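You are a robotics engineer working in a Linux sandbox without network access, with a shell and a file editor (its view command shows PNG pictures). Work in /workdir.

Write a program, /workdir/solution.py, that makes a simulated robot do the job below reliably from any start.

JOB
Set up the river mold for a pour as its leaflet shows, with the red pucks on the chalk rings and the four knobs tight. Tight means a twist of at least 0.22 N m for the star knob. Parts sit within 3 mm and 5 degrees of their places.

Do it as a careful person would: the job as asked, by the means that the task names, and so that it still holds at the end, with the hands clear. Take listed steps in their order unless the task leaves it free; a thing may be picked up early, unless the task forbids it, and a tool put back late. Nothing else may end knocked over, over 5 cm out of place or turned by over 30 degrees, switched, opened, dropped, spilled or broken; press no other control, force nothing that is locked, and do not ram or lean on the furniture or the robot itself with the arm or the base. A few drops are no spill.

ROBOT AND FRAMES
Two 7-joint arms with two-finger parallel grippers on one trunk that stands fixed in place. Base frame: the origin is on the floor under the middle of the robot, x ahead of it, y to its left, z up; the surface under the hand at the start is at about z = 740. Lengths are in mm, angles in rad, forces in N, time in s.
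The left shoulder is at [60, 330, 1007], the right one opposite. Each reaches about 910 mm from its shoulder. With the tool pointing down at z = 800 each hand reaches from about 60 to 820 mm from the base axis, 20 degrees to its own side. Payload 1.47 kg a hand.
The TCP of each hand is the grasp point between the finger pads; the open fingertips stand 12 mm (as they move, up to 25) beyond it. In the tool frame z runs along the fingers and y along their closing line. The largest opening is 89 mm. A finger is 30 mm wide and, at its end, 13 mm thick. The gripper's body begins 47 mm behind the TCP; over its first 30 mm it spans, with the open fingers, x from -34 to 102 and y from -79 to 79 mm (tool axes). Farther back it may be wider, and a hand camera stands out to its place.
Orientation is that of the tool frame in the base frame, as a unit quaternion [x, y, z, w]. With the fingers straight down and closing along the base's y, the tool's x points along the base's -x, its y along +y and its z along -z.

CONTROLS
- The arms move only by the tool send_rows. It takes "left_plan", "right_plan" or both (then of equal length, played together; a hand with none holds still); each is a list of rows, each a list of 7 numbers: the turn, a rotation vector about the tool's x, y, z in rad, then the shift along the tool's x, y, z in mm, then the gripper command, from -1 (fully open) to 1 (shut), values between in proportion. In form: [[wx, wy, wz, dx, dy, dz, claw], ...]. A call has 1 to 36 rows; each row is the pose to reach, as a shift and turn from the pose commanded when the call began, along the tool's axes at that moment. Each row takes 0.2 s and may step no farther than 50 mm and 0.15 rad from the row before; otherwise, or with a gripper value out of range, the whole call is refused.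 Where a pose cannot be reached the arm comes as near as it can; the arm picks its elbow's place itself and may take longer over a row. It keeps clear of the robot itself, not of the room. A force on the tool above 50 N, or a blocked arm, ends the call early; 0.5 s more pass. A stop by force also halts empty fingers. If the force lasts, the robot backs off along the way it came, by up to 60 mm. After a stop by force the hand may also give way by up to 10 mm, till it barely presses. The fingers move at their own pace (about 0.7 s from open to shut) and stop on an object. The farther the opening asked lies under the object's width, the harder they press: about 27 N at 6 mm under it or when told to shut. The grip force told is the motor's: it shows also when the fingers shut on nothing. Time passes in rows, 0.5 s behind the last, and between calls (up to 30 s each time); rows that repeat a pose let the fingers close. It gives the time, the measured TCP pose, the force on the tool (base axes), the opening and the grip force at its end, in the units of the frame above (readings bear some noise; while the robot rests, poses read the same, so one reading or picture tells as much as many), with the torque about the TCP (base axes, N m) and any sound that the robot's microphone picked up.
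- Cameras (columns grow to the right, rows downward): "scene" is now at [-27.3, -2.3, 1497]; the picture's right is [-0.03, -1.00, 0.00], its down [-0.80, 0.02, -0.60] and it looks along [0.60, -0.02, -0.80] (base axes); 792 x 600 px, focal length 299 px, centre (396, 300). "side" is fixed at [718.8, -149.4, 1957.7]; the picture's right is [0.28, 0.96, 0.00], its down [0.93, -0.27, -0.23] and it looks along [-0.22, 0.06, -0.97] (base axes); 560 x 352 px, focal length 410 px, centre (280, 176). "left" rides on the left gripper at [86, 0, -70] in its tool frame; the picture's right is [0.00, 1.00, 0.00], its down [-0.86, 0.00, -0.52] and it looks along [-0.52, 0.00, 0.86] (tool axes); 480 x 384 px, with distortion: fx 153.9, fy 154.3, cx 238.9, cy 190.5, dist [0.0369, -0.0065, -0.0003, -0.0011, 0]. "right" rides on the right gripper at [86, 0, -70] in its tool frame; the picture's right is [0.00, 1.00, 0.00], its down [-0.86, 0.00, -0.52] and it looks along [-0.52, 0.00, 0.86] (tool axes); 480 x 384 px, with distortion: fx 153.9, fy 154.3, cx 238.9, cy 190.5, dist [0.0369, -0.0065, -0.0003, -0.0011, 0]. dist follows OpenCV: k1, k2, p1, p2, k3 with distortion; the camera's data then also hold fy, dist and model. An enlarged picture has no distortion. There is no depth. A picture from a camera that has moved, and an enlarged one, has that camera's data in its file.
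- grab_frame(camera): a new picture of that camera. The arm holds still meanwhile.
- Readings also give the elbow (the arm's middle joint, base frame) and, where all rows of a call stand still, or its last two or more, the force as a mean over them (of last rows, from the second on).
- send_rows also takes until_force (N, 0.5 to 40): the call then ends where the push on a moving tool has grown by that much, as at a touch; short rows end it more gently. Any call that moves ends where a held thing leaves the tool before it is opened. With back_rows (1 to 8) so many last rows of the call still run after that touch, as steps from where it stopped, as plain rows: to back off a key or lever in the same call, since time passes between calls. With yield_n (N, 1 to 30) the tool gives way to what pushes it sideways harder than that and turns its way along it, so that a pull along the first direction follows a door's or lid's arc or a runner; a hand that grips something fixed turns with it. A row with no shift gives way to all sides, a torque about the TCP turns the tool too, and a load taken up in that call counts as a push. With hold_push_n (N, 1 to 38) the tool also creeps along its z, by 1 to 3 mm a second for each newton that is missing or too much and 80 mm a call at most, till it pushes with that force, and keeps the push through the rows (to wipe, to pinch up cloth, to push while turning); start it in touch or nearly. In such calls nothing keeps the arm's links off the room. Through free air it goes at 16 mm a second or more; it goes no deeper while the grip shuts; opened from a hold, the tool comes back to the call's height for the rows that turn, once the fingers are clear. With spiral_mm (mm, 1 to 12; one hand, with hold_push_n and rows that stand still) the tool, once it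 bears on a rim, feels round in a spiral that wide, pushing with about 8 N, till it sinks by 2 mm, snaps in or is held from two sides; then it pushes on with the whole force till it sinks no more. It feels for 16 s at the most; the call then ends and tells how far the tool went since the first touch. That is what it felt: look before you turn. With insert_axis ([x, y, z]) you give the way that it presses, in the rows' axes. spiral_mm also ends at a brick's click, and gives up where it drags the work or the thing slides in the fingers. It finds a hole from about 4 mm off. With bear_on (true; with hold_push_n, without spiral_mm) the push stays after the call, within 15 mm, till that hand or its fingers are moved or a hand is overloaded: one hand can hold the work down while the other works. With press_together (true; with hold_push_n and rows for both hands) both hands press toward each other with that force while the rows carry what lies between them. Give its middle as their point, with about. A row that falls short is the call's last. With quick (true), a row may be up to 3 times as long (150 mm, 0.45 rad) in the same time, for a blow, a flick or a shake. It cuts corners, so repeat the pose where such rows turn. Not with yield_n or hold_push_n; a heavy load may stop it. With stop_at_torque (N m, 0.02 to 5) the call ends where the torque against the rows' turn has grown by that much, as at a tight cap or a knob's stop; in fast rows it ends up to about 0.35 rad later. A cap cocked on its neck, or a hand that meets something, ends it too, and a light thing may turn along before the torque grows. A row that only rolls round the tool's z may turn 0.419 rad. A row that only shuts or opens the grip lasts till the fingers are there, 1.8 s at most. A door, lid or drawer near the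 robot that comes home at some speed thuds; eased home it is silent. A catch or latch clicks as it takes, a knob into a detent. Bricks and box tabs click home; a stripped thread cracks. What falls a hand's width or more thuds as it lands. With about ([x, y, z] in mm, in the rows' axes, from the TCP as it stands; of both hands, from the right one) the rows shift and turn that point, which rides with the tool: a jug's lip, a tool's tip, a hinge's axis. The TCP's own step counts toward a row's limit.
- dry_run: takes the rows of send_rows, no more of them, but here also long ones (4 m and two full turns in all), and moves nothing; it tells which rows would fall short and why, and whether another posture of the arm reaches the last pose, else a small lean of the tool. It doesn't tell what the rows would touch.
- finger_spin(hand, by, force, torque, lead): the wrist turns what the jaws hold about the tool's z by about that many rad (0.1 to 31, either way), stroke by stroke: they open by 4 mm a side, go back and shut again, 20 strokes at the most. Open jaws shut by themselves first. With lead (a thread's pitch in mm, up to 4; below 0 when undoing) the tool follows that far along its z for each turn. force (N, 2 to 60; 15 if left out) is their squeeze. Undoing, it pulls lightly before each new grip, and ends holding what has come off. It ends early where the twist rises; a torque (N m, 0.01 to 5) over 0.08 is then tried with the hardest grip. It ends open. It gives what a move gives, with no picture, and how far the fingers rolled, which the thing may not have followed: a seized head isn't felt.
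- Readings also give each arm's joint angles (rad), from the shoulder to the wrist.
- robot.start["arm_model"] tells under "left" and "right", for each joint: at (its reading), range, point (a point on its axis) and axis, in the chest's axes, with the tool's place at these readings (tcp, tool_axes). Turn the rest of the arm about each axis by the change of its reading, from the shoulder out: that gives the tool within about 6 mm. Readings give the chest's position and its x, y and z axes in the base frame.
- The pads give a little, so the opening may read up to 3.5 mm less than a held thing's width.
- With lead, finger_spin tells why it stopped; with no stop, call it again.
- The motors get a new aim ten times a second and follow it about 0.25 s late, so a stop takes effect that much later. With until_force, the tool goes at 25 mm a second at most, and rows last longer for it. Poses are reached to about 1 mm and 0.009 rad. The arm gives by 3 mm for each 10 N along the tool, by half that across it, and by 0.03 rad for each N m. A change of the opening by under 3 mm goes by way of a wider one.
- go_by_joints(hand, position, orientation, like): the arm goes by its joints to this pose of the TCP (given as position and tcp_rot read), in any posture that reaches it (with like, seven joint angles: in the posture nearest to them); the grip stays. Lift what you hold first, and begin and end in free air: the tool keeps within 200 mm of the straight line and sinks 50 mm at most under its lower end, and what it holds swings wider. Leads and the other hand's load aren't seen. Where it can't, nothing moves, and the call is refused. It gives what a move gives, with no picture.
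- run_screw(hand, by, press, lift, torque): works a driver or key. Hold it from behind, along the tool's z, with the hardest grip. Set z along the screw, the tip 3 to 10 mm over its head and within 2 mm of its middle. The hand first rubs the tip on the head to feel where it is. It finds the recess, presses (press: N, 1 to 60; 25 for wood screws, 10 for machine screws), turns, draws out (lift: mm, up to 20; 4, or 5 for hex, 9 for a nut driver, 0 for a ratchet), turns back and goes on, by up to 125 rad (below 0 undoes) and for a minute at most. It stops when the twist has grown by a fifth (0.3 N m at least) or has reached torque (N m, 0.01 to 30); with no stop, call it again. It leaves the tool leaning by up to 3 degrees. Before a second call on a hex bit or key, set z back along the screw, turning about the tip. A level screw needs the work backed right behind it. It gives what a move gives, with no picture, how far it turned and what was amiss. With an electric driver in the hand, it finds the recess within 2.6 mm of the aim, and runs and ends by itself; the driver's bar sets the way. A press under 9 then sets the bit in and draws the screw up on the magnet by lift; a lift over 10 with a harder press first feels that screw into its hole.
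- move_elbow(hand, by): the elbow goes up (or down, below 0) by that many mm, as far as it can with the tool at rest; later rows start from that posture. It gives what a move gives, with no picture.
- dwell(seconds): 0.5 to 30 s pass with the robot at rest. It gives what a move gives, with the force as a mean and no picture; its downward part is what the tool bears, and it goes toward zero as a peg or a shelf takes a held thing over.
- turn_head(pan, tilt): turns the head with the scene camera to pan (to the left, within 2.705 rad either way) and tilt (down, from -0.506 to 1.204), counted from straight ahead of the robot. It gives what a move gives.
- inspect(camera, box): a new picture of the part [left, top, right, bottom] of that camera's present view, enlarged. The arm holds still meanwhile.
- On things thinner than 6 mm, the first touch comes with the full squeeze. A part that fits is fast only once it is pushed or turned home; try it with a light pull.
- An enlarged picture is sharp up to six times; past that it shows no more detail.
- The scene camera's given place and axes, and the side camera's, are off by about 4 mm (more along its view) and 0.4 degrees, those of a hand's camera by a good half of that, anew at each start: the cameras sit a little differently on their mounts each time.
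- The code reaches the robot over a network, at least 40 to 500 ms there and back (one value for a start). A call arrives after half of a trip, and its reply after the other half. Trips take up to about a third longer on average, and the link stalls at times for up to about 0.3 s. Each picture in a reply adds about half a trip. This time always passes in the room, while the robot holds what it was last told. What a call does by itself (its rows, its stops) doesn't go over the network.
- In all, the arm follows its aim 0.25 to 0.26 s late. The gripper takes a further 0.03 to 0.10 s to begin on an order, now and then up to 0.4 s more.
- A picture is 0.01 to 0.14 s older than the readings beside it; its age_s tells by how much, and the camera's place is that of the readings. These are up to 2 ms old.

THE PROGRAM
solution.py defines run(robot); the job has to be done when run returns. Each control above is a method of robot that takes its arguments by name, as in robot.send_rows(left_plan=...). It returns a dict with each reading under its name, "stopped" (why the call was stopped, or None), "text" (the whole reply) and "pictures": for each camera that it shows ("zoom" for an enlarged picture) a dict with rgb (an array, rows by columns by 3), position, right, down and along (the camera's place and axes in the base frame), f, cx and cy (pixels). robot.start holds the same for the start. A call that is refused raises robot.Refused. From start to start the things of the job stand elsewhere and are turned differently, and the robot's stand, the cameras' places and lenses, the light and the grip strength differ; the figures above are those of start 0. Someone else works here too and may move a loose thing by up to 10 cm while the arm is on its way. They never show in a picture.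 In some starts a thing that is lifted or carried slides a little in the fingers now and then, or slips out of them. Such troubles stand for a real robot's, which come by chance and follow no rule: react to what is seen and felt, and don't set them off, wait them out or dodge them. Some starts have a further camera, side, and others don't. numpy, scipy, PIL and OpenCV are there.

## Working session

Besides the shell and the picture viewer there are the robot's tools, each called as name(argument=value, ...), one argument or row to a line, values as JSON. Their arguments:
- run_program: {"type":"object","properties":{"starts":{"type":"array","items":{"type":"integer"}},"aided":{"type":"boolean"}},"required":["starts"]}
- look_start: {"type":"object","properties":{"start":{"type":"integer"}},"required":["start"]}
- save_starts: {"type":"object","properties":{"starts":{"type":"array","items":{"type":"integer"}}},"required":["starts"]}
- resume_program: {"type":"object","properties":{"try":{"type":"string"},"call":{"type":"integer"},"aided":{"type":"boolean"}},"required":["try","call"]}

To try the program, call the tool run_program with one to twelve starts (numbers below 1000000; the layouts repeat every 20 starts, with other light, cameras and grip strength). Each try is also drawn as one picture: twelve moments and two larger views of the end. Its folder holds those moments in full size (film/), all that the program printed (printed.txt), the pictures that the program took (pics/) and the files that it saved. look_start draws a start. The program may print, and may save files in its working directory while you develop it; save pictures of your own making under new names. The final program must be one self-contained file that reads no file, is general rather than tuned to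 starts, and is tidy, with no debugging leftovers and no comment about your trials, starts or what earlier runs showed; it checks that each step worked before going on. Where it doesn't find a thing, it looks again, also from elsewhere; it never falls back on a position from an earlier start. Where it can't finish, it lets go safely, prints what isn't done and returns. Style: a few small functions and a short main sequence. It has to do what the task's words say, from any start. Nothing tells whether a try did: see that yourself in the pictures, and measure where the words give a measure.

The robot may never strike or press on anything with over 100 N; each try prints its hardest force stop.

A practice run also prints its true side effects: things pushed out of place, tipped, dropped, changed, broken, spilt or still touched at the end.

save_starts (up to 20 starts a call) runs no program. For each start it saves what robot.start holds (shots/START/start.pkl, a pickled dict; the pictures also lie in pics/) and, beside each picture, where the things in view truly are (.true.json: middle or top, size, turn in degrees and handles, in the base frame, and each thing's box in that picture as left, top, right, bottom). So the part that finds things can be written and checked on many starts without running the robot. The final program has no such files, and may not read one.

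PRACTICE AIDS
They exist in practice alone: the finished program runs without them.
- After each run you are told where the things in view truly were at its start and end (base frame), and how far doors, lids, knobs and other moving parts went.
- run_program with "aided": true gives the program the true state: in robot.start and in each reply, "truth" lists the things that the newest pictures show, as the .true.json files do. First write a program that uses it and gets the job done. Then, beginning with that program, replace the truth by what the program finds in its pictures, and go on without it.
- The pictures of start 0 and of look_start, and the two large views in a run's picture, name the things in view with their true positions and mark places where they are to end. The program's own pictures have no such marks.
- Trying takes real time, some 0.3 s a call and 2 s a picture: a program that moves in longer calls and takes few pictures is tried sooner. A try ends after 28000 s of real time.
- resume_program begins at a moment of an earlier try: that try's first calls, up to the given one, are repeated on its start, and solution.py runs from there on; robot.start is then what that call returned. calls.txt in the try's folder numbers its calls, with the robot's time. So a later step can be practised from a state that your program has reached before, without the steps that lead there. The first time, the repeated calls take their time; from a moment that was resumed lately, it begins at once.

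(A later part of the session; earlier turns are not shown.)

```bash
cd /workdir; cat src/a_geom.py src/dbg.py src/b_vision.py
```

```text
"""Sets up the river mold: walls, slabs, pucks, clamp bars, knobs and level, in the leaflet's order.

Lengths are in mm and angles in rad. A pose is a 4 x 4 matrix. A part's frame lies in the middle of
its top face with x along the part; the mold's frame lies in the middle of the base plate's top face,
with y along the plate and the level's pocket toward -x.
"""
import functools
import itertools
import math

import cv2
import numpy as np
from scipy.interpolate import PchipInterpolator
from scipy.optimize import least_squares
from scipy.spatial import cKDTree
from scipy.spatial.transform import Rotation

PI = math.pi
TABLE = 740.0
ROOMY = 25.0
UP = np.array([0.0, 0.0, 1.0])


# ---------------------------------------------------------------- poses

def pose(position=(0, 0, 0), turn=(0, 0, 0)):
    matrix = np.eye(4)
    matrix[:3, :3] = Rotation.from_rotvec(turn).as_matrix()
    matrix[:3, 3] = position
    return matrix


def flat(x=0.0, y=0.0, z=0.0, yaw=0.0):
    return pose((x, y, z), (0, 0, yaw))


def nudged(frame, step):
    """The frame shifted by step[:3] and turned by step[3:], in its own axes."""
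    return frame @ pose(step[:3], step[3:])


def offset(frame, other):
    """The step that leads from one frame to the other."""
    between = inverse(frame) @ other
    return np.r_[between[:3, 3], Rotation.from_matrix(between[:3, :3]).as_rotvec()]


def inverse(frame):
    return np.linalg.inv(frame)


def carry_points(frame, points):
    return np.asarray(points) @ frame[:3, :3].T + frame[:3, 3]


def raised(frame, by):
    return flat(z=by) @ frame


def yaw_of(frame):
    return math.atan2(frame[1, 0], frame[0, 0])


def wrap(angle, period=2 * PI):
    return (angle + period / 2) % period - period / 2


def norm(vectors):
    return np.linalg.norm(vectors, axis=-1)


def apart(frame, other):
    return norm(frame[:2, 3] - other[:2, 3])


def box(frame, low, high):
    """A solid: the pose of its middle and its half sizes."""
    low, high = np.array(low, float), np.array(high, float)
    return frame @ pose((low + high) / 2), np.abs(high - low) / 2


# ---------------------------------------------------------------- the kit

def rectangle(half_x, half_y):
    return np.array([(-half_x, -half_y), (half_x, -half_y), (half_x, half_y), (-half_x, half_y)], float)


def circle(radius, x=0.0, y=0.0, count=24):
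    angles = np.arange(count) * 2 * PI / count
    return np.c_[x + radius * np.cos(angles), y + radius * np.sin(angles)]


def along_outline(outline, spacing):
    """Points along a closed outline and its direction at each."""
    points, directions = [], []
    for start, end in zip(outline, np.roll(outline, -1, axis=0)):
        length = norm(end - start)
        count = max(1, round(length / spacing), 3 * (length > 10))
        points += [start + (end - start) * (i + 0.5) / count for i in range(count)]
        directions += [(end - start) / length] * count
    return np.array(points), np.array(directions)


class Shape:
    """An upright prism, with the points of its edges that a camera may see."""

    def __init__(self, name, outline, height, colour, stands_out, period, marks=(), spots=(), side=None, rounding=0.0):
        self.name, self.outline, self.height, self.period = name, np.array(outline, float), height, period
        self.colour, self.stands_out, self.rounding = np.array(colour), np.array(stands_out, np.float32), rounding
        self.half = np.abs(self.outline).max(axis=0)
        self.spots = np.array(spots, float).reshape(-1, 2)
        rim, ways = along_outline(self.outline, 1.0)
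        self.rim, self.outward = cKDTree(rim), ways[:, ::-1] * (1, -1)
        side, spacing, edges = side or height, np.interp(self.half.max(), (20, 160), (2, 6)), []
        for point, way in zip(*along_outline(self.outline, spacing)):
            outward = np.array([way[1], -way[0], 0])
            for z, face in ((0, UP), (-side, -UP)):
                edges.append(((*point, z) - 0.3 * rounding * (outward + face), (*way, 0), face, outward))
        for mark in marks:
            edges += [((*point, 0), (*way, 0), UP, UP) for point, way in zip(*along_outline(mark, spacing))]
        ways = np.roll(self.outline, -1, axis=0) - self.outline
        ways *= ((norm(ways) > 10) / norm(ways))[:, None]
        for corner, before, after in zip(self.outline, np.roll(ways, 1, axis=0), ways):
            if before[0] * after[1] - before[1] * after[0] > 0.8:
                faces = (before[1], -before[0], 0), (after[1], -after[0], 0)
                edges += [((*corner, -z), UP, *faces) for z in np.arange(3, side - 2, 4)]
        self.points, self.ways, self.face_a, self.face_b = np.array(edges, float).transpose(1, 0, 2)

    def shown_from(self, rays):
        """Which edge points show along these rays; a rounded edge shows only against what lies behind it."""
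        a, b = (rays * self.face_a).sum(axis=1), (rays * self.face_b).sum(axis=1)
        soft = (self.rounding > 0) & (self.face_a != self.face_b).any(axis=1)
        return (np.maximum(a, b) > 0.03 * norm(rays)) & ~(soft & (np.minimum(a, b) > 0.1 * norm(rays)))

    def solid(self, frame):
        return box(frame, (*-self.half, -self.height), (*self.half, 0))

    def clearance(self, frame, points):
        """How far the points keep beside or above the shape."""
        local = carry_points(inverse(frame), points)
        local = local[(np.abs(local[:, :2]) < self.half + ROOMY).all(axis=1) & (local[:, 2] < ROOMY)]
        beside, nearest = self.rim.query(local[:, :2])
        beside *= np.sign(((local[:, :2] - self.rim.data[nearest]) * self.outward[nearest]).sum(axis=1))
        return np.maximum(beside, local[:, 2]).min(initial=ROOMY)


def long_wall_outline():
    notched = [(155, 6), (142.6, 6), (142.6, 2), (129.4, 2), (129.4, 6)]
    return [(-155, -6), (155, -6)] + notched + [(-x, y) for x, y in reversed(notched)]


def slab_outline():
    widths = {-129: 44.2, -100: 42.2, -75: 38.3, -44: 33.4, -20: 36.8, 0: 43.4, 22: 46.7,
              52: 46.0, 80: 46.6, 100: 43.2, 129: 35.0}
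    x = np.linspace(129, -129, 44)
    live_edge = np.c_[x, PchipInterpolator(list(widths), list(widths.values()))(x) - 23.4]
    return [(-129, -23.4), (129, -23.4), *live_edge]


def knob_outline():
    angles = np.arange(40) * 2 * PI / 40
    return (14.9 + 2.5 * np.sin(5 * angles))[:, None] * np.c_[np.cos(angles), np.sin(angles)]


def groove_outline():
    quarter = [(72.6, 155.6), (59.4, 155.6), (59.4, 142.6)]
    half = quarter + [(-x, y) for x, y in reversed(quarter)]
    return np.array(half + [(-x, -y) for x, y in half])


BRIGHT, REDDISH = (0.33, 0.33, 0.33), (1.5, -1.5, 0)
PLATE = Shape("base plate", rectangle(112, 168), 19, (1, 1, 1), BRIGHT, 2 * PI, side=18,
              marks=[groove_outline(), rectangle(59.4, 129.4), circle(13.6, -93)])
LONG_WALL = Shape("long wall", long_wall_outline(), 44, (1.1, 1.1, 1.1), BRIGHT, 2 * PI,
                  spots=[(x, 4) for x in (-139, -136, -133, 133, 136, 139)])
SHORT_WALL = Shape("short wall", rectangle(63.5, 6), 44, (1.1, 1.1, 1.1), BRIGHT, PI)
SLAB = Shape("slab", slab_outline(), 22, (0.51, 0.38, 0.3), REDDISH, 2 * PI,
             marks=[circle(r, x, -8.3) for x in (-75, 75) for r in (13.9, 15.3)],
             spots=[circle(14.6, x, -8.3) for x in (-75, 75)])
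PUCK = Shape("puck", circle(13.1), 22, (0.86, 0.28, 0.26), REDDISH, 0, rounding=1.5)
BAR = Shape("clamp bar", rectangle(106, 13), 16, (0.91, 0.77, 0.6), (1, 0, -0.3), PI,
            marks=[circle(5, x, count=12) for x in (-90, 90)], spots=[circle(2, x) for x in (-90, 90)])
KNOB = Shape("knob", knob_outline(), 20, (0.19, 0.2, 0.19), (0, -1.5, 0), 2 * PI / 5, side=10,
             marks=[circle(5, count=16)])
LEVEL = Shape("level", circle(13.1), 15, (0.94, 0.98, 0.33), (0.6, 0.6, -1.2), 0, rounding=1.5,
              marks=[circle(4.9), circle(5.5)])
STUD = Shape("stud", circle(4, count=12), 72.5, (0.8, 0.8, 0.8), BRIGHT, 0)
NUT = Shape("nut", circle(7.5, count=12), 44, (0.8, 0.8, 0.8), BRIGHT, 0)
LEAFLET_FOOT = Shape("leaflet", rectangle(210, 12), 1, (1, 1, 1), BRIGHT, PI)
KIT = {LONG_WALL: 2, SHORT_WALL: 2, SLAB: 2, PUCK: 4, BAR: 2, KNOB: 4, LEVEL: 1}

import pickle, time  #DBG
np.set_printoptions(precision=2, suppress=True, linewidth=220)  #DBG
class DBG:  #DBG
    n = 0; t = 0; log = []; truth = []; k = 0; t0 = time.time()  #DBG
    def say(*a): print(f'[{DBG.t:.0f}s #{DBG.n}]', *a, flush=True)  #DBG
    def pic(name, reply): DBG.truth = reply.get('truth', [])  #DBG
    def reply(arm, r):  #DBG
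        DBG.t = r['t']; DBG.n = getattr(arm.robot, '_n', 0)  #DBG
        known = ('t', 'left_', 'right_', 'chest', 'head pan', 'left joints allow', 'right joints allow')  #DBG
        extra = [l for l in r['text'].split('\n') if not l.startswith(('t:',) + known[1:])]  #DBG
        if extra: DBG.say('   >', arm.side, ' | '.join(extra).replace("; the commanded pose now lies on the row's line, as far along as the tool got", '').replace('the force on the tool changed by as much as was asked', 'touch'), r[arm.side + '_wrist_force'], r[arm.side + '_ft_torque'])  #DBG
    def fit(tag, shape, frame, share, pictures, solids):  #DBG
        ims = []  #DBG
        for p in pictures:  #DBG
            im = np.clip(p.image * 215, 0, 255).astype(np.uint8)[..., ::-1].copy()  #DBG
            rays = carry_points(inverse(frame), p.frame[:3, 3]) - shape.points  #DBG
            facing = np.maximum((rays * shape.face_a).sum(axis=1), (rays * shape.face_b).sum(axis=1))  #DBG
            keep = shape.shown_from(rays) & p.sees(carry_points(frame, shape.points), solids)  #DBG
            for u in p.project(carry_points(frame, shape.points[keep])): cv2.circle(im, (int(u[0] * 16 - 8), int(u[1] * 16 - 8)), 14, (255, 0, 255), -1, cv2.LINE_AA, 4)  #DBG
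            ims.append(cv2.resize(im, (im.shape[1] * 384 // im.shape[0], 384), interpolation=cv2.INTER_AREA))  #DBG
        DBG.k += 1; im = np.hstack(ims); cv2.putText(im, f'{DBG.k} {tag} {shape.name} {share:.2f} t={DBG.t:.0f}', (5, 18), 0, 0.55, (0, 255, 255), 2)  #DBG
        cv2.imwrite(f'd{DBG.k:03d}_{tag}.jpg', im, [1, 88])  #DBG
    def save(bench, name):  #DBG
        class P(pickle.Pickler):  #DBG
            def persistent_id(self, o): return 'robot' if o is bench.robot else o.name if isinstance(o, Shape) else '@' + o.__name__ if isinstance(o, type) and o.__module__ == DBG.__module__ else None  #DBG
        n = getattr(bench.robot, '_n', 0) - 1; DBG.say('SAVED', name, n)  #DBG
        for c in [bench.head] + [a.camera for a in bench.arms]: c.lens = {k: v for k, v in c.lens.items() if k != 'rgb'} | {'rgb': np.zeros(c.lens['rgb'].shape[:2] + (0,))}  #DBG
        with open(f'state_{n}.pkl', 'wb') as f: P(f).dump(bench)  #DBG
    def load(robot, data):  #DBG
        import io, base64, zlib  #DBG
        shapes = {s.name: s for s in globals().values() if isinstance(s, Shape)}  #DBG
        class U(pickle.Unpickler):  #DBG
            def persistent_load(self, i): return robot if i == 'robot' else globals()[i[1:]] if i[0] == '@' else shapes[i]  #DBG
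        return U(io.BytesIO(zlib.decompress(base64.b64decode(data)))).load()  #DBG
def six(d): return np.r_[d[:3], np.array(d[3:]) * 1000].round(1)  #DBG


# ---------------------------------------------------------------- seeing

class Picture:
    """An enlarged (undistorted) picture; frame is its camera's pose, with x right, y down and z along."""

    def __init__(self, data, mount=np.eye(4), white=(210, 210, 210)):
        self.given = np.eye(4)
        self.given[:3, :3] = Rotation.from_matrix(np.c_[data["right"], data["down"], data["along"]]).as_matrix()
        self.given[:3, 3] = data["position"]
        self.frame = self.given @ mount
        self.f, self.centre = data["f"], np.array([data["cx"], data["cy"]], float)
        self.size = np.array(data["rgb"].shape[1::-1])
        self.image = cv2.GaussianBlur(data["rgb"].astype(np.float32), (0, 0), 0.8) / np.float32(white)

    def project(self, points):
        local = carry_points(inverse(self.frame), points)
        return self.centre + self.f * local[..., :2] / np.maximum(local[..., 2:], 1e-3)

    def holds(self, pixels, margin=3):
        return ((pixels > margin) & (pixels < self.size - margin)).all(axis=-1)

    def colours(self, pixels):
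        pixels = np.clip(pixels - 0.5, -9, 9999).astype(np.float32)
        return cv2.remap(self.image, pixels[..., 0], pixels[..., 1], cv2.INTER_LINEAR, borderMode=cv2.BORDER_REPLICATE)

    def sees(self, points, solids):
        """Which points lie in the picture with none of the solids before them."""
        seen = self.holds(self.project(points))
        for frame, half in solids:
            into = inverse(frame)
            start = carry_points(into, points)
            ray = carry_points(into, self.frame[:3, 3]) - start + 1e-9
            first, second = (-half - start) / ray, (half - start) / ray
            enters = np.maximum(np.minimum(first, second).max(axis=1), 1.5 / norm(ray))
            leaves = np.maximum(first, second).min(axis=1)
            seen &= (enters > leaves) | (leaves > 1)
        return seen


def edge_profiles(shape, frame, pictures, solids, reach):
    """For each visible edge point: how a step of the frame moves it across its edge (in pixels), the
    contrast found across that edge, and the size of a pixel there."""
    slopes, profiles, pixel_sizes = [np.zeros((0, 6))], [np.zeros((0, 2 * reach + 1))], [np.zeros(0)]
    for picture in pictures:
        rays = carry_points(inverse(frame), picture.frame[:3, 3]) - shape.points
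        keep = shape.shown_from(rays) & picture.sees(carry_points(frame, shape.points), solids)
        if not keep.any():
            continue
        points = shape.points[keep]
        pixels = picture.project(carry_points(frame, points))
        along = picture.project(carry_points(frame, points + 0.1 * shape.ways[keep])) - pixels
        along /= norm(along)[:, None] + 1e-9
        across = along[:, ::-1] * (1, -1)
        moved = [picture.project(carry_points(nudged(frame, step), points)) for step in np.eye(6) * 1e-4]
        slopes.append(((np.array(moved) - pixels) * across).sum(axis=2).T / 1e-4)
        line = pixels[:, None] + across[:, None] * np.arange(-reach - 1, reach + 2)[:, None]
        colours = sum(picture.colours(line + k * along[:, None]) for k in (-1.5, 0, 1.5)) / 3
        profiles.append(norm(colours[:, 2:] - colours[:, :-2]) / np.sqrt(norm(colours[:, 1:-1]) + 0.1))
        pixel_sizes.append(norm(rays[keep]) / picture.f)
    return np.vstack(slopes), np.vstack(profiles), np.concatenate(pixel_sizes)


def edge_peaks(profiles):
    """The strength (0 to 1) of the edges in contrast profiles, and where exactly they lie."""
    left, middle, right = profiles[:, :-2], profiles[:, 1:-1], profiles[:, 2:]
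    is_peak = (middle >= left) & (middle > right) & (middle > 0.015)
    shift = 0.5 * (left - right) / np.minimum(left - 2 * middle + right, -1e-9)
    return is_peak * middle / (middle + 0.08), np.arange(middle.shape[1]) - middle.shape[1] // 2 + shift * is_peak


def best_step(slopes, strength, spread):
    """The step within the spread that puts the most edge points on edges, searched coarse to fine."""
    best, width = np.zeros(6), 2.0 * spread
    gain = np.sqrt((slopes ** 2).mean(axis=0))
    rows, middle = np.arange(len(slopes)), strength.shape[1] // 2
    for _ in range(3):
        axes = np.argsort(-width * gain)[:3]
        counts = np.zeros(6, int)
        counts[axes] = np.minimum(np.ceil(width * gain)[axes], 7)
        pitch = width / np.maximum(counts, 1)
        steps = best + np.array(list(itertools.product(*[range(-n, n + 1) for n in counts]))) * pitch
        soft = strength.copy()
        tolerance = max(1, round(0.7 * (pitch * gain).max()))
        for _ in range(tolerance):
            beside = np.maximum(np.roll(soft, 1, axis=1), np.roll(soft, -1, axis=1))
            soft = np.maximum(soft, beside * 0.6 ** (1 / tolerance))
        columns = np.clip(np.rint(steps @ slopes.T).astype(int) + middle, 0, 2 * middle)
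        score = soft[rows, columns].mean(axis=1) - 0.004 * ((steps / spread) ** 2).sum(axis=1)
        best, width = steps[score.argmax()], np.where(counts > 0, 1.5 * pitch, width)
        if (width * gain).max() < 2:
            break
    return best


def fit(shape, guess, spread, pictures, solids=()):
    """The pose near the guess at which the shape's edges match the pictures, and the share that does.
    The spread tells, for each of the frame's shifts and turns, how far off the guess may be."""
    spread, frame = np.array(spread, float), guess
    slopes = edge_profiles(shape, frame, pictures, solids, 1)[0]
    if len(slopes) < 10:
        return guess, 0.0
    reach = int(min(2.5 * np.percentile(norm(slopes * spread), 90) + 4, 150))
    slopes, profiles, _ = edge_profiles(shape, frame, pictures, solids, reach)
    frame = nudged(frame, best_step(slopes, edge_peaks(profiles)[0], spread))
    for window in (2.5, 1.5, 1.0, 0.8):
        slopes, profiles, pixel_sizes = edge_profiles(shape, frame, pictures, solids, 8)
        if len(slopes) < 10:
            return guess, 0.0
        strength, places = edge_peaks(profiles)
        scale = window * np.maximum(1, 0.3 / pixel_sizes)[:, None]
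        weights = strength / (1 + (places / scale) ** 2) ** 2
        rows, chosen = np.arange(len(slopes)), weights.argmax(axis=1)
        weights, misses = weights[rows, chosen], places[rows, chosen]
        trusted = slopes.T * weights * np.minimum(1, pixel_sizes / 0.5) ** 2
        pull = trusted @ misses + offset(frame, guess) / spread ** 2
        frame = nudged(frame, np.linalg.solve(trusted @ slopes + np.diag(spread ** -2), pull))
    telling = slopes[:, :2] ** 2 * pixel_sizes[:, None] ** 2 + 0.01
    return frame, (np.minimum(weights / 0.3, 1) @ telling / telling.sum(axis=0)).prod() ** 0.5


def colour_match(shape, colours):
    """From 0 to 1: how like the shape's top the colours are."""
    ratio = np.log((colours + 0.08) / (shape.colour + 0.08))
    shade = ratio.mean(axis=-1)
    return np.exp(-(shade / 0.35) ** 2 - (norm(ratio - shade[..., None]) / 0.3) ** 2)


def top_colours(shape, frame, pictures, solids=()):
    rim, ways = along_outline(shape.outline, 8)
    points = carry_points(frame, np.c_[rim + 4.5 * ways[:, ::-1] * (-1, 1), np.zeros(len(rim))])
    return np.vstack([p.colours(p.project(points)[None])[0][p.sees(points, solids)] for p in pictures])


def plan_view(pictures, area, z, pitch):
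    """The pictures laid out on the plane at height z, with x down the rows and y along the columns."""
    x, y = np.meshgrid(np.arange(*area[0], pitch), np.arange(*area[1], pitch), indexing="ij")
    points = np.stack([x, y, np.full_like(x, z)], axis=-1)
    view, best = np.zeros(points.shape, np.float32), np.full(x.shape, -np.inf)
    for picture in pictures:
        pixels = picture.project(points)
        depth = np.minimum(pixels, picture.size - pixels).min(axis=-1)
        view[depth > best] = picture.colours(pixels)[depth > best]
        best = np.maximum(best, depth)
    return view


def candidates(shape, pictures, area, z):
    """Level poses with the top at height z at which the shape's outline and colour show best."""
    pitch = 2.0 if shape.half.max() > 30 else 1.0
    size = int(norm(shape.half) / pitch) + 2
    area = np.array(area, float) + np.array([-size, size]) * pitch
    view = plan_view(pictures, area, z, pitch)
    relief = cv2.GaussianBlur(view @ shape.stands_out, (0, 0), 0.7)
    slope = np.stack(np.gradient(relief), axis=-1)
    slope = cv2.GaussianBlur(slope / (norm(slope)[..., None] + 0.04), (0, 0), 0.7)
    features = np.dstack([slope, colour_match(shape, view)]).astype(np.float32)
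    rim, ways = along_outline(shape.outline, pitch)
    inward = ways[:, ::-1] * (-1, 1)
    period = PI if shape is LONG_WALL else shape.period
    scores, yaws = 0.0, 0.0
    for yaw in np.arange(0, period or 1e-3, 2.5 * pitch / norm(shape.half)):
        turn = flat(yaw=yaw)[:2, :2]
        template = np.zeros((2 * size + 1, 2 * size + 1, 3), np.float32)
        for depth, values in ((0, np.c_[inward @ turn.T, np.zeros(len(rim))]), (4.5, (0, 0, 0.4))):
            cells = np.rint((rim + depth * inward) @ turn.T / pitch).astype(int) + size
            np.add.at(template, tuple(cells.T), np.divide(values, len(rim)))
        score = cv2.matchTemplate(features, template, cv2.TM_CCORR)
        scores, yaws = np.maximum(scores, score), np.where(score > scores, yaw, yaws)
    tops = np.argwhere((scores == cv2.dilate(scores, np.ones((11, 11)))) & (scores > 0.4))
    tops = sorted(map(tuple, tops), key=lambda cell: -scores[cell])
    return [flat(*(area[:, 0] + (np.array(cell) + size) * pitch), z, yaws[cell]) for cell in tops]


def spot_contrast(shape, frame, pictures, solids):
    """How much the shape's notches, holes or rings stand out from its top."""
    points = carry_points(frame, np.c_[shape.spots, np.zeros(len(shape.spots))])
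    spots = np.vstack([p.colours(p.project(points)[None])[0][p.sees(points, solids)] for p in pictures])
    top = top_colours(shape, frame, pictures, solids)
    return norm(spots - np.median(top, axis=0)).mean() if len(spots) and len(top) else 0.0


def likeness(shape, frame, share, pictures, solids):
    """From 0 to 1: how sure it is that the shape lies there, by its edges and its colour."""
    colours = top_colours(shape, frame, pictures, solids)
    return share * np.minimum(colour_match(shape, colours) / 0.4, 1).mean() if len(colours) else 0.0


def settle(shape, guess, pictures, solids, play=2.5):
    """The pose of a part that stands upright within the play of the guess, and the share of its edges that fit."""
    spread = (play, play, 0.4, 0.003, 0.003, 0.8 * play / norm(shape.half) if shape.period else 1e-3)
    frame, share = fit(shape, guess, spread, pictures, solids)
    return flat(*frame[:2, 3], guess[2, 3], yaw_of(frame)), share
```

```bash
cd /workdir; cat src/c_arm.py src/d_bench.py
```

```text
# ---------------------------------------------------------------- the robot

class Trouble(Exception):
    """A step did not work."""


HAND_CAMERA = pose((85.6, 0, -70), (0, -0.5440, 0)) @ flat(yaw=PI / 2)
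UPPER_ARM, FOREARM, WRIST_SIDE, WRIST_DROP = 297.7, 351.2, 76.0, 247.0
OPEN = 89.0


def tip_beyond(opening):
    """How far the fingertips stand beyond the TCP."""
    return np.interp(opening, (0, 18, 36, 53, 71, 89), (24.8, 25.2, 24.5, 23.2, 19.8, 12.5))


def hand_boxes(opening):
    """The gripper as pairs of corners in the tool frame; the camera comes last."""
    inner, tip = opening / 2, tip_beyond(opening)
    finger = [(15, 0, 13, 40, 0), (16, -2, 17, 52, 38), (16, 0, 32, 72, 50)]
    boxes = [((-x, side * (inner + y0), tip - z0), (x, side * (inner + y1), tip - z1))
             for x, y0, y1, z0, z1 in finger for side in (-1, 1)]
    return boxes + [((-7, -87, -95), (7, 87, -46)), ((-30, -50, -150), (30, 50, -49)),
                    ((-42, -42, -290), (42, 42, -100)), ((-68, -30, -160), (-30, 30, -78)),
                    ((50, -20, -130), (104, 20, -54))]


@functools.lru_cache(maxsize=64)
def hand_points(opening):
    """Points on the gripper's underside and on its edges."""
    points = []
    for index, (low, high) in enumerate(hand_boxes(opening)):
        pitch = 4 if index < 2 else 8
        x, y = np.meshgrid(*[np.linspace(a, b, int(abs(b - a) / pitch) + 2) for a, b in zip(low[:2], high[:2])])
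        points.append(np.c_[x.ravel(), y.ravel(), np.full(x.size, high[2])])
        points += [[(a, b, z) for a in (low[0], high[0]) for b in np.linspace(low[1], high[1], 3)]
                   for z in np.arange(low[2], high[2], 20)]
    return np.vstack(points)


def pointing_down(position, yaw):
    """The tool pose with the fingers straight down and the hand camera toward the yaw."""
    return flat(*position, yaw) @ pose(turn=(PI, 0, 0))


class Camera:
    def __init__(self, robot, name):
        self.robot, self.name = robot, name
        self.lens = robot.start["pictures"][name]
        self.mount, self.white = np.eye(4), np.full(3, 210.0)

    def shoot(self, frame, points):
        """An enlarged picture that holds the points, with the camera at about that frame."""
        size = np.array(self.lens["rgb"].shape[1::-1])
        local = carry_points(inverse(frame), points)
        rays = np.clip(local[:, :2] / np.maximum(local[:, 2:], 1), -1.7, 1.7)
        rays *= 1 + self.lens.get("dist", [0])[0] * np.minimum(norm(rays), 1.2)[:, None] ** 2
        pixels = np.clip(rays * self.lens["f"] + (self.lens["cx"], self.lens["cy"]), 0, size)
        low, high = pixels.min(axis=0), pixels.max(axis=0)
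        half = np.maximum((high - low) / 2, size / 12)
        middle = np.clip((low + high) / 2, half, size - half)
        reply = self.robot.inspect(camera=self.name, box=[int(v) for v in (*(middle - half), *(middle + half))])
        DBG.pic(self.name, reply)  #DBG
        return Picture(reply["pictures"]["zoom"], self.mount, self.white)


class Arm:
    def __init__(self, robot, side):
        self.robot, self.side = robot, side
        self.sign = 1 if side == "left" else -1
        self.shoulder = np.array([60.0, 330.0 * self.sign, 1007.0])
        self.camera = Camera(robot, side)
        self.opening = OPEN
        self.parked = False
        self.read(robot.start)

    def read(self, reply):
        DBG.reply(self, reply)  #DBG
        self.pose = pose(reply[self.side + "_position"], Rotation.from_quat(reply[self.side + "_tcp_rot"]).as_rotvec())
        self.width = reply[self.side + "_width"]
        self.force = np.array(reply.get(self.side + "_mean force", reply[self.side + "_wrist_force"]))
        self.elbow = np.array(reply[self.side + "_elbow"])
        self.stopped, self.text = reply["stopped"], reply["text"]

    def rows(self, steps, **options):
        claw = float(np.clip(1 - 2 * self.opening / OPEN, -1, 1))
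        plan = [[*map(float, step[3:]), *map(float, step[:3]), claw] for step in steps]
        self.read(self.robot.send_rows(**{self.side + "_plan": plan}, **options))

    def move(self, target, pace=25.0, **options):
        """Goes straight to the target; tells whether it got there without a stop."""
        step = offset(self.pose, target)
        count = min(int(max(norm(step[:3]) / pace, norm(step[3:]) / 0.1)) + 1, 36)
        self.rows([step * (i + 1) / count for i in range(count)], **options)
        return not self.stopped

    def open_to(self, opening):
        self.opening = opening
        self.rows([np.zeros(6)])

    def posture(self, target, slack=10.0):
        """The joint angles, with the elbow on top, that reach the target; None if it is out of reach."""
        axis = target[:3, 2]
        toward = target[:3, 3] - WRIST_DROP * axis - self.shoulder
        azimuth = math.atan2(toward[1], toward[0])
        radial = np.array([math.cos(azimuth), math.sin(azimuth), 0])
        ahead = radial - (radial @ axis) * axis
        wrist = toward - WRIST_SIDE * ahead / norm(ahead)
        span = norm(wrist)
        roll = math.atan2(target[:3, 1] @ ahead, target[:3, 0] @ ahead)
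        if not 200 < span < UPPER_ARM + FOREARM - slack or abs(roll) > PI - 0.2:
            return None
        lift = math.acos((UPPER_ARM ** 2 + span ** 2 - FOREARM ** 2) / (2 * UPPER_ARM * span))
        bend = math.acos((span ** 2 - UPPER_ARM ** 2 - FOREARM ** 2) / (2 * UPPER_ARM * FOREARM))
        shoulder, elbow = math.atan2(wrist @ radial, wrist[2]) - lift - 0.177, bend + 0.4
        return np.array([-self.sign * azimuth, shoulder, 0, elbow, 0,
                         PI - shoulder - elbow - math.asin(axis @ radial), self.sign * roll])

    def drawn_in(self, target):
        """The target, moved toward the shoulder and turned as far as it takes to reach it."""
        inward = (self.shoulder - target[:3, 3]) * (1, 1, 0)
        for distance, turn in itertools.product(range(0, 400, 3), (0, 0.1, -0.1, 0.25)):
            nearer = pose(inward / norm(inward) * distance) @ target @ flat(yaw=turn)
            if self.posture(nearer, 8) is not None:
                return nearer
        raise Trouble("a place is out of reach")

    def between(self, start, end, share):
        """A pose on the arc round the shoulder from start to end."""
        ends = []
        for frame in (start, end):
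            x, y, z = frame[:3, 3] - self.shoulder
            local = flat(yaw=-math.atan2(y, x)) @ frame
            tilt = Rotation.align_vectors([local[:3, 2]], [-UP])[0].as_rotvec()
            ends.append(np.array([math.atan2(y, x), math.hypot(x, y), z, yaw_of(pose(turn=-tilt) @ local), *tilt]))
        azimuth, radius, z, yaw, *tilt = ends[0] + share * (ends[1] - ends[0])
        return flat(*self.shoulder, azimuth) @ pose((radius, 0, z), tilt) @ pointing_down((0, 0, 0), yaw)

    def swing(self, target):
        """Goes to the target by the joints, in legs, from and to free air."""
        start, self.parked = self.pose, False
        legs = int(norm(target[:3, 3] - start[:3, 3]) / 450) + 1
        for leg in range(legs):
            goal = self.drawn_in(self.between(start, target, (leg + 1) / legs))
            self.read(self.robot.go_by_joints(hand=self.side, position=goal[:3, 3].tolist(),
                                              orientation=Rotation.from_matrix(goal[:3, :3]).as_quat().tolist(),
                                              like=self.posture(goal, 0).tolist()))
            if self.stopped:
                return False
        return True

    def look(self, points):
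        picture = self.camera.shoot(self.pose @ HAND_CAMERA, points)
        self.pose = picture.given @ inverse(HAND_CAMERA)
        return picture

    def solids(self):
        """What the arm hides from a camera."""
        wrist = carry_points(self.pose, (0, 0, -WRIST_DROP))
        forearm = pose(self.elbow, Rotation.align_vectors([wrist - self.elbow], [UP])[0].as_rotvec())
        return [box(self.pose, *corners) for corners in hand_boxes(self.width)] + [
            box(forearm, (-55, -55, -50), (55, 55, norm(wrist - self.elbow) + 30))]


# ---------------------------------------------------------------- the bench

WORK_AREA = ((250, 900), (-780, 620))
STUDS = [(x, y) for y in (75, -75) for x in (90, -90)]
SURE = 0.6


class Part:
    def __init__(self, shape, frame):
        self.shape, self.frame, self.seat = shape, frame, None

    def corners(self, margin=0.0, frame=None):
        half = self.shape.half + margin
        corners = itertools.product((-half[0], half[0]), (-half[1], half[1]), (margin / 2, -self.shape.height))
        return carry_points(self.frame if frame is None else frame, list(corners))


class Bench:
    """What is known of the mold and of the parts, and the ways to look at them."""

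    def __init__(self, robot):
        self.robot = robot
        self.arms = [Arm(robot, "left"), Arm(robot, "right")]
        self.head, self.head_frame = Camera(robot, "scene"), None
        self.plate, self.studs, self.leaflet, self.parts = None, [], None, []
        self.seats, self.safe_z = {}, TABLE + 123

    @property
    def mold(self):
        return self.plate.frame

    def things(self, but=None):
        return [thing for thing in (self.plate, *self.studs, *self.parts) if thing is not but]

    def solids(self, but=None):
        """All that may hide something from a camera."""
        return [t.shape.solid(t.frame) for t in self.things(but)] + [s for arm in self.arms for s in arm.solids()]

    def clearance(self, points, but=None):
        """How far the points keep from the things on the table and from the leaning leaflet."""
        low, high = points.min(axis=0) - ROOMY, points.max(axis=0) + ROOMY
        near = [t for t in self.things(but) if t.frame[2, 3] > low[2]
                and norm(np.clip(t.frame[:2, 3], low[:2], high[:2]) - t.frame[:2, 3]) < norm(t.shape.half)]
        return min([t.shape.clearance(t.frame, points) for t in near] + [self.leaflet_clearance(points)])

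    def leaflet_clearance(self, points):
        if self.leaflet is None:
            return ROOMY
        along, behind, above = carry_points(inverse(self.leaflet), points).T
        return min(ROOMY, np.maximum(np.abs(along) - 215, 0.5 * above - 0.87 * (behind + 22)).min())

    def aloft(self, tool, load=()):
        """The tool's pose straight above, where the hand and its load (points in its frame) clear everything."""
        points = np.vstack([[(x, 0, 25) for x in (-15, 15)], *load])
        return raised(tool, max(0, self.safe_z - carry_points(tool, points)[:, 2].min()))

    def way_is_clear(self, arm, start, end, load=()):
        points = np.vstack([hand_points(60), *load])
        return all(self.leaflet_clearance(carry_points(arm.drawn_in(arm.between(start, end, share)), points)) > 15
                   for share in np.linspace(0.1, 0.9, 9))

    def rise(self, arm, load=()):
        """Lifts the hand till it and its load are clear of everything; tells whether nothing stopped it."""
        top = self.aloft(arm.pose, load)
        height = top[2, 3] - arm.pose[2, 3]
        if height < 3:
            return True
        if arm.posture(top, 8) is None and height > 50 and not arm.move(raised(arm.pose, 45)):
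            return False
        return arm.move(arm.drawn_in(top))

    def park(self, *arms):
        for arm in arms or self.arms:
            if not arm.parked:
                self.rise(arm)
                arm.parked = arm.swing(pointing_down((250, 560 * arm.sign, 1000), 0))

    def head_view(self, points):
        picture = self.head.shoot(self.head_frame, points)
        picture.frame = self.head_frame
        return picture

    def survey_views(self):
        self.park()
        (x0, x1), (y0, y1) = WORK_AREA
        return [self.head_view(list(itertools.product((x0, x1), (y - 30, y + (y1 - y0) / 3 + 30), (TABLE, TABLE + 45))))
                for y in np.linspace(y0, y1, 4)[:-1]]

    def find_plate(self):
        """Finds the base plate with the head, turning it further if need be."""
        for pan in (-0.1, 0.2, -0.4):
            self.robot.turn_head(pan=pan, tilt=0.93)
            self.head_frame = Picture(self.robot.grab_frame(camera="scene")["pictures"]["scene"]).given
            pictures = self.survey_views()
            guesses = candidates(PLATE, pictures, ((330, 720), (-400, 300)), TABLE + PLATE.height)[:2]
            fits = [fit(PLATE, guess @ flat(yaw=yaw), (3, 3, 3, 0.005, 0.005, 0.02), pictures)
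                    for guess in guesses for yaw in (0, PI)]
            frame, share = max(fits, key=lambda entry: entry[1], default=(None, 0))
            if share > SURE:
                self.plate = Part(PLATE, flat(*frame[:2, 3], TABLE + PLATE.height, yaw_of(frame)))
                return
        raise Trouble("the base plate is not to be seen")

    def plate_views(self, arm):
        """The hand camera's given pose and the plate as seen from it, with the wrist turned four ways."""
        views = []
        toward = self.mold[:3, 3] - arm.shoulder
        for turn in (2.4, 0.8, -0.8, -2.4):
            yaw = math.atan2(toward[1], toward[0]) + turn
            arm.swing(pointing_down(self.mold[:3, 3] + (0, 0, 150), yaw))
            picture = arm.look(self.plate.corners(15))
            frame, share = fit(PLATE, self.mold, (5, 5, 4, 0.006, 0.006, 0.015), [picture], arm.solids())
            frame, share = fit(PLATE, frame, (1.5, 1.5, 1.5, 0.005, 0.005, 0.005), [picture], arm.solids())
            DBG.fit('cal', PLATE, frame, share, [picture], arm.solids())  #DBG
            if share > SURE:
                views.append((picture.given, inverse(picture.frame) @ frame))
                white = np.median(top_colours(PLATE, frame, [picture], arm.solids()), axis=0) * arm.camera.white
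        if len(views) < 3:
            raise Trouble(f"the {arm.side} hand camera does not show the base plate")
        arm.camera.white = white
        self.park(arm)
        return views

    def calibrate(self):
        """Works out where the plate truly is and how the cameras sit on their mounts."""
        views = [self.plate_views(arm) for arm in self.arms]
        reading, mounting = np.repeat([0.5, 0.0015], 3), np.repeat([2.0, 0.0035], 3)

        def misses(x):
            mold = self.mold @ flat(x[0], x[1], 0, x[2])
            return np.concatenate([offset(nudged(given, mount), mold @ inverse(seen)) / reading
                                   for mount, own in zip((x[3:9], x[9:]), views) for given, seen in own]
                                  + [x[3:9] / mounting, x[9:] / mounting])

        x = least_squares(misses, np.zeros(15), x_scale=np.r_[1, 1, 0.003, mounting, mounting]).x
        DBG.say('calibration', x * np.r_[1, 1, 1000, 1, 1, 1, 1000, 1000, 1000, 1, 1, 1, 1000, 1000, 1000], misses(x).reshape(-1, 6).std(0))  #DBG
        self.plate.frame = self.mold @ flat(x[0], x[1], 0, x[2])
        for arm, mount in zip(self.arms, (x[3:9], x[9:])):
            arm.camera.mount = nudged(np.eye(4), mount)
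        self.studs = [Part(shape, self.mold @ flat(x, y, shape.height)) for x, y in STUDS for shape in (STUD, NUT)]
        picture = self.head_view(self.plate.corners(25))
        for spread in ((6, 6, 5, 0.008, 0.008, 0.012), (2, 2, 4, 0.01, 0.01, 0.005)):
            frame, share = fit(PLATE, self.mold, spread, [picture], self.solids(self.plate))
            picture.frame = self.head_frame = self.mold @ inverse(frame) @ picture.frame
        DBG.fit('head', PLATE, self.mold, share, [picture], self.solids(self.plate))  #DBG
        DBG.say('mold', self.mold[:3, 3], yaw_of(self.mold), 'head', offset(picture.given, self.head_frame) * [1, 1, 1, 1000, 1000, 1000])  #DBG
        if share < SURE:
            raise Trouble("the head camera does not show the base plate")
        self.head.white = np.median(top_colours(PLATE, self.mold, [picture]), axis=0) * self.head.white

    def is_free(self, shape, frame, but=None):
        """Whether a part could stand there without being inside something else."""
        inner = along_outline(shape.outline * (1 - 3 / shape.half), 6)[0]
        points = carry_points(frame, np.c_[inner, np.full(len(inner), 3 - shape.height)])
        return self.clearance(points, but) > 0

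    def search(self, shape, pictures, area, z, count, but=None):
        """The poses, best first, of parts of this shape that are not known yet."""
        solids, found = self.solids(but), []
        guesses = (guess for guess in candidates(shape, pictures, area, z) if self.is_free(shape, guess, but))
        for guess in itertools.islice(guesses, count + 6):
            frame, share = settle(shape, guess, pictures, solids)
            if shape is LONG_WALL:
                side = max((frame, frame @ flat(yaw=PI)), key=lambda way: spot_contrast(shape, way, pictures, solids))
                frame, share = settle(shape, side, pictures, solids)
            found.append((likeness(shape, frame, share, pictures, solids), frame))
        DBG.say('search', shape.name, ' '.join(f'{q:.2f}({g[0,3]:.0f},{g[1,3]:.0f},{np.degrees(yaw_of(g)):.0f})' for q, g in sorted(found, key=lambda entry: -entry[0])[:count + 3]))  #DBG
        return [frame for sureness, frame in sorted(found, key=lambda entry: -entry[0]) if sureness > SURE]

    def survey(self, shapes):
        """Looks afresh, with the head, for the loose parts of these shapes."""
        pictures = self.survey_views()
        if self.leaflet is None:
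            x, y = self.mold[:2, 3]
            for foot in candidates(LEAFLET_FOOT, pictures, ((x + 200, x + 420), (y - 250, y + 250)), TABLE):
                if abs(yaw_of(foot) - PI / 2) < 0.4:
                    self.leaflet = foot @ flat(yaw=PI)
                    break
        self.parts = [part for part in self.parts if part.seat is not None or part.shape not in shapes]
        for shape in shapes:
            self.add_found(shape, pictures, WORK_AREA, TABLE + shape.height)

    def missing(self, shape):
        return KIT[shape] - sum(part.shape is shape for part in self.parts)

    def add_found(self, shape, pictures, area, z):
        for frame in self.search(shape, pictures, area, z, self.missing(shape)) if self.missing(shape) else ():
            if self.missing(shape) and self.is_free(shape, frame):
                self.parts.append(Part(shape, frame))

    def register(self, arm, pictures):
        """Corrects the arm's pose, and that of its pictures, by where these show the base plate."""
        spread = (0.7, 0.7, 0.7, 0.002, 0.002, 0.002)
        frame, share = fit(PLATE, self.mold, spread, pictures, self.solids(self.plate))
        DBG.fit('reg', PLATE, frame, share, pictures, self.solids(self.plate))  #DBG
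        if share > 0.4:
            correction = self.mold @ inverse(frame)
            arm.pose = correction @ arm.pose
            for picture in pictures:
                picture.frame = correction @ picture.frame
```

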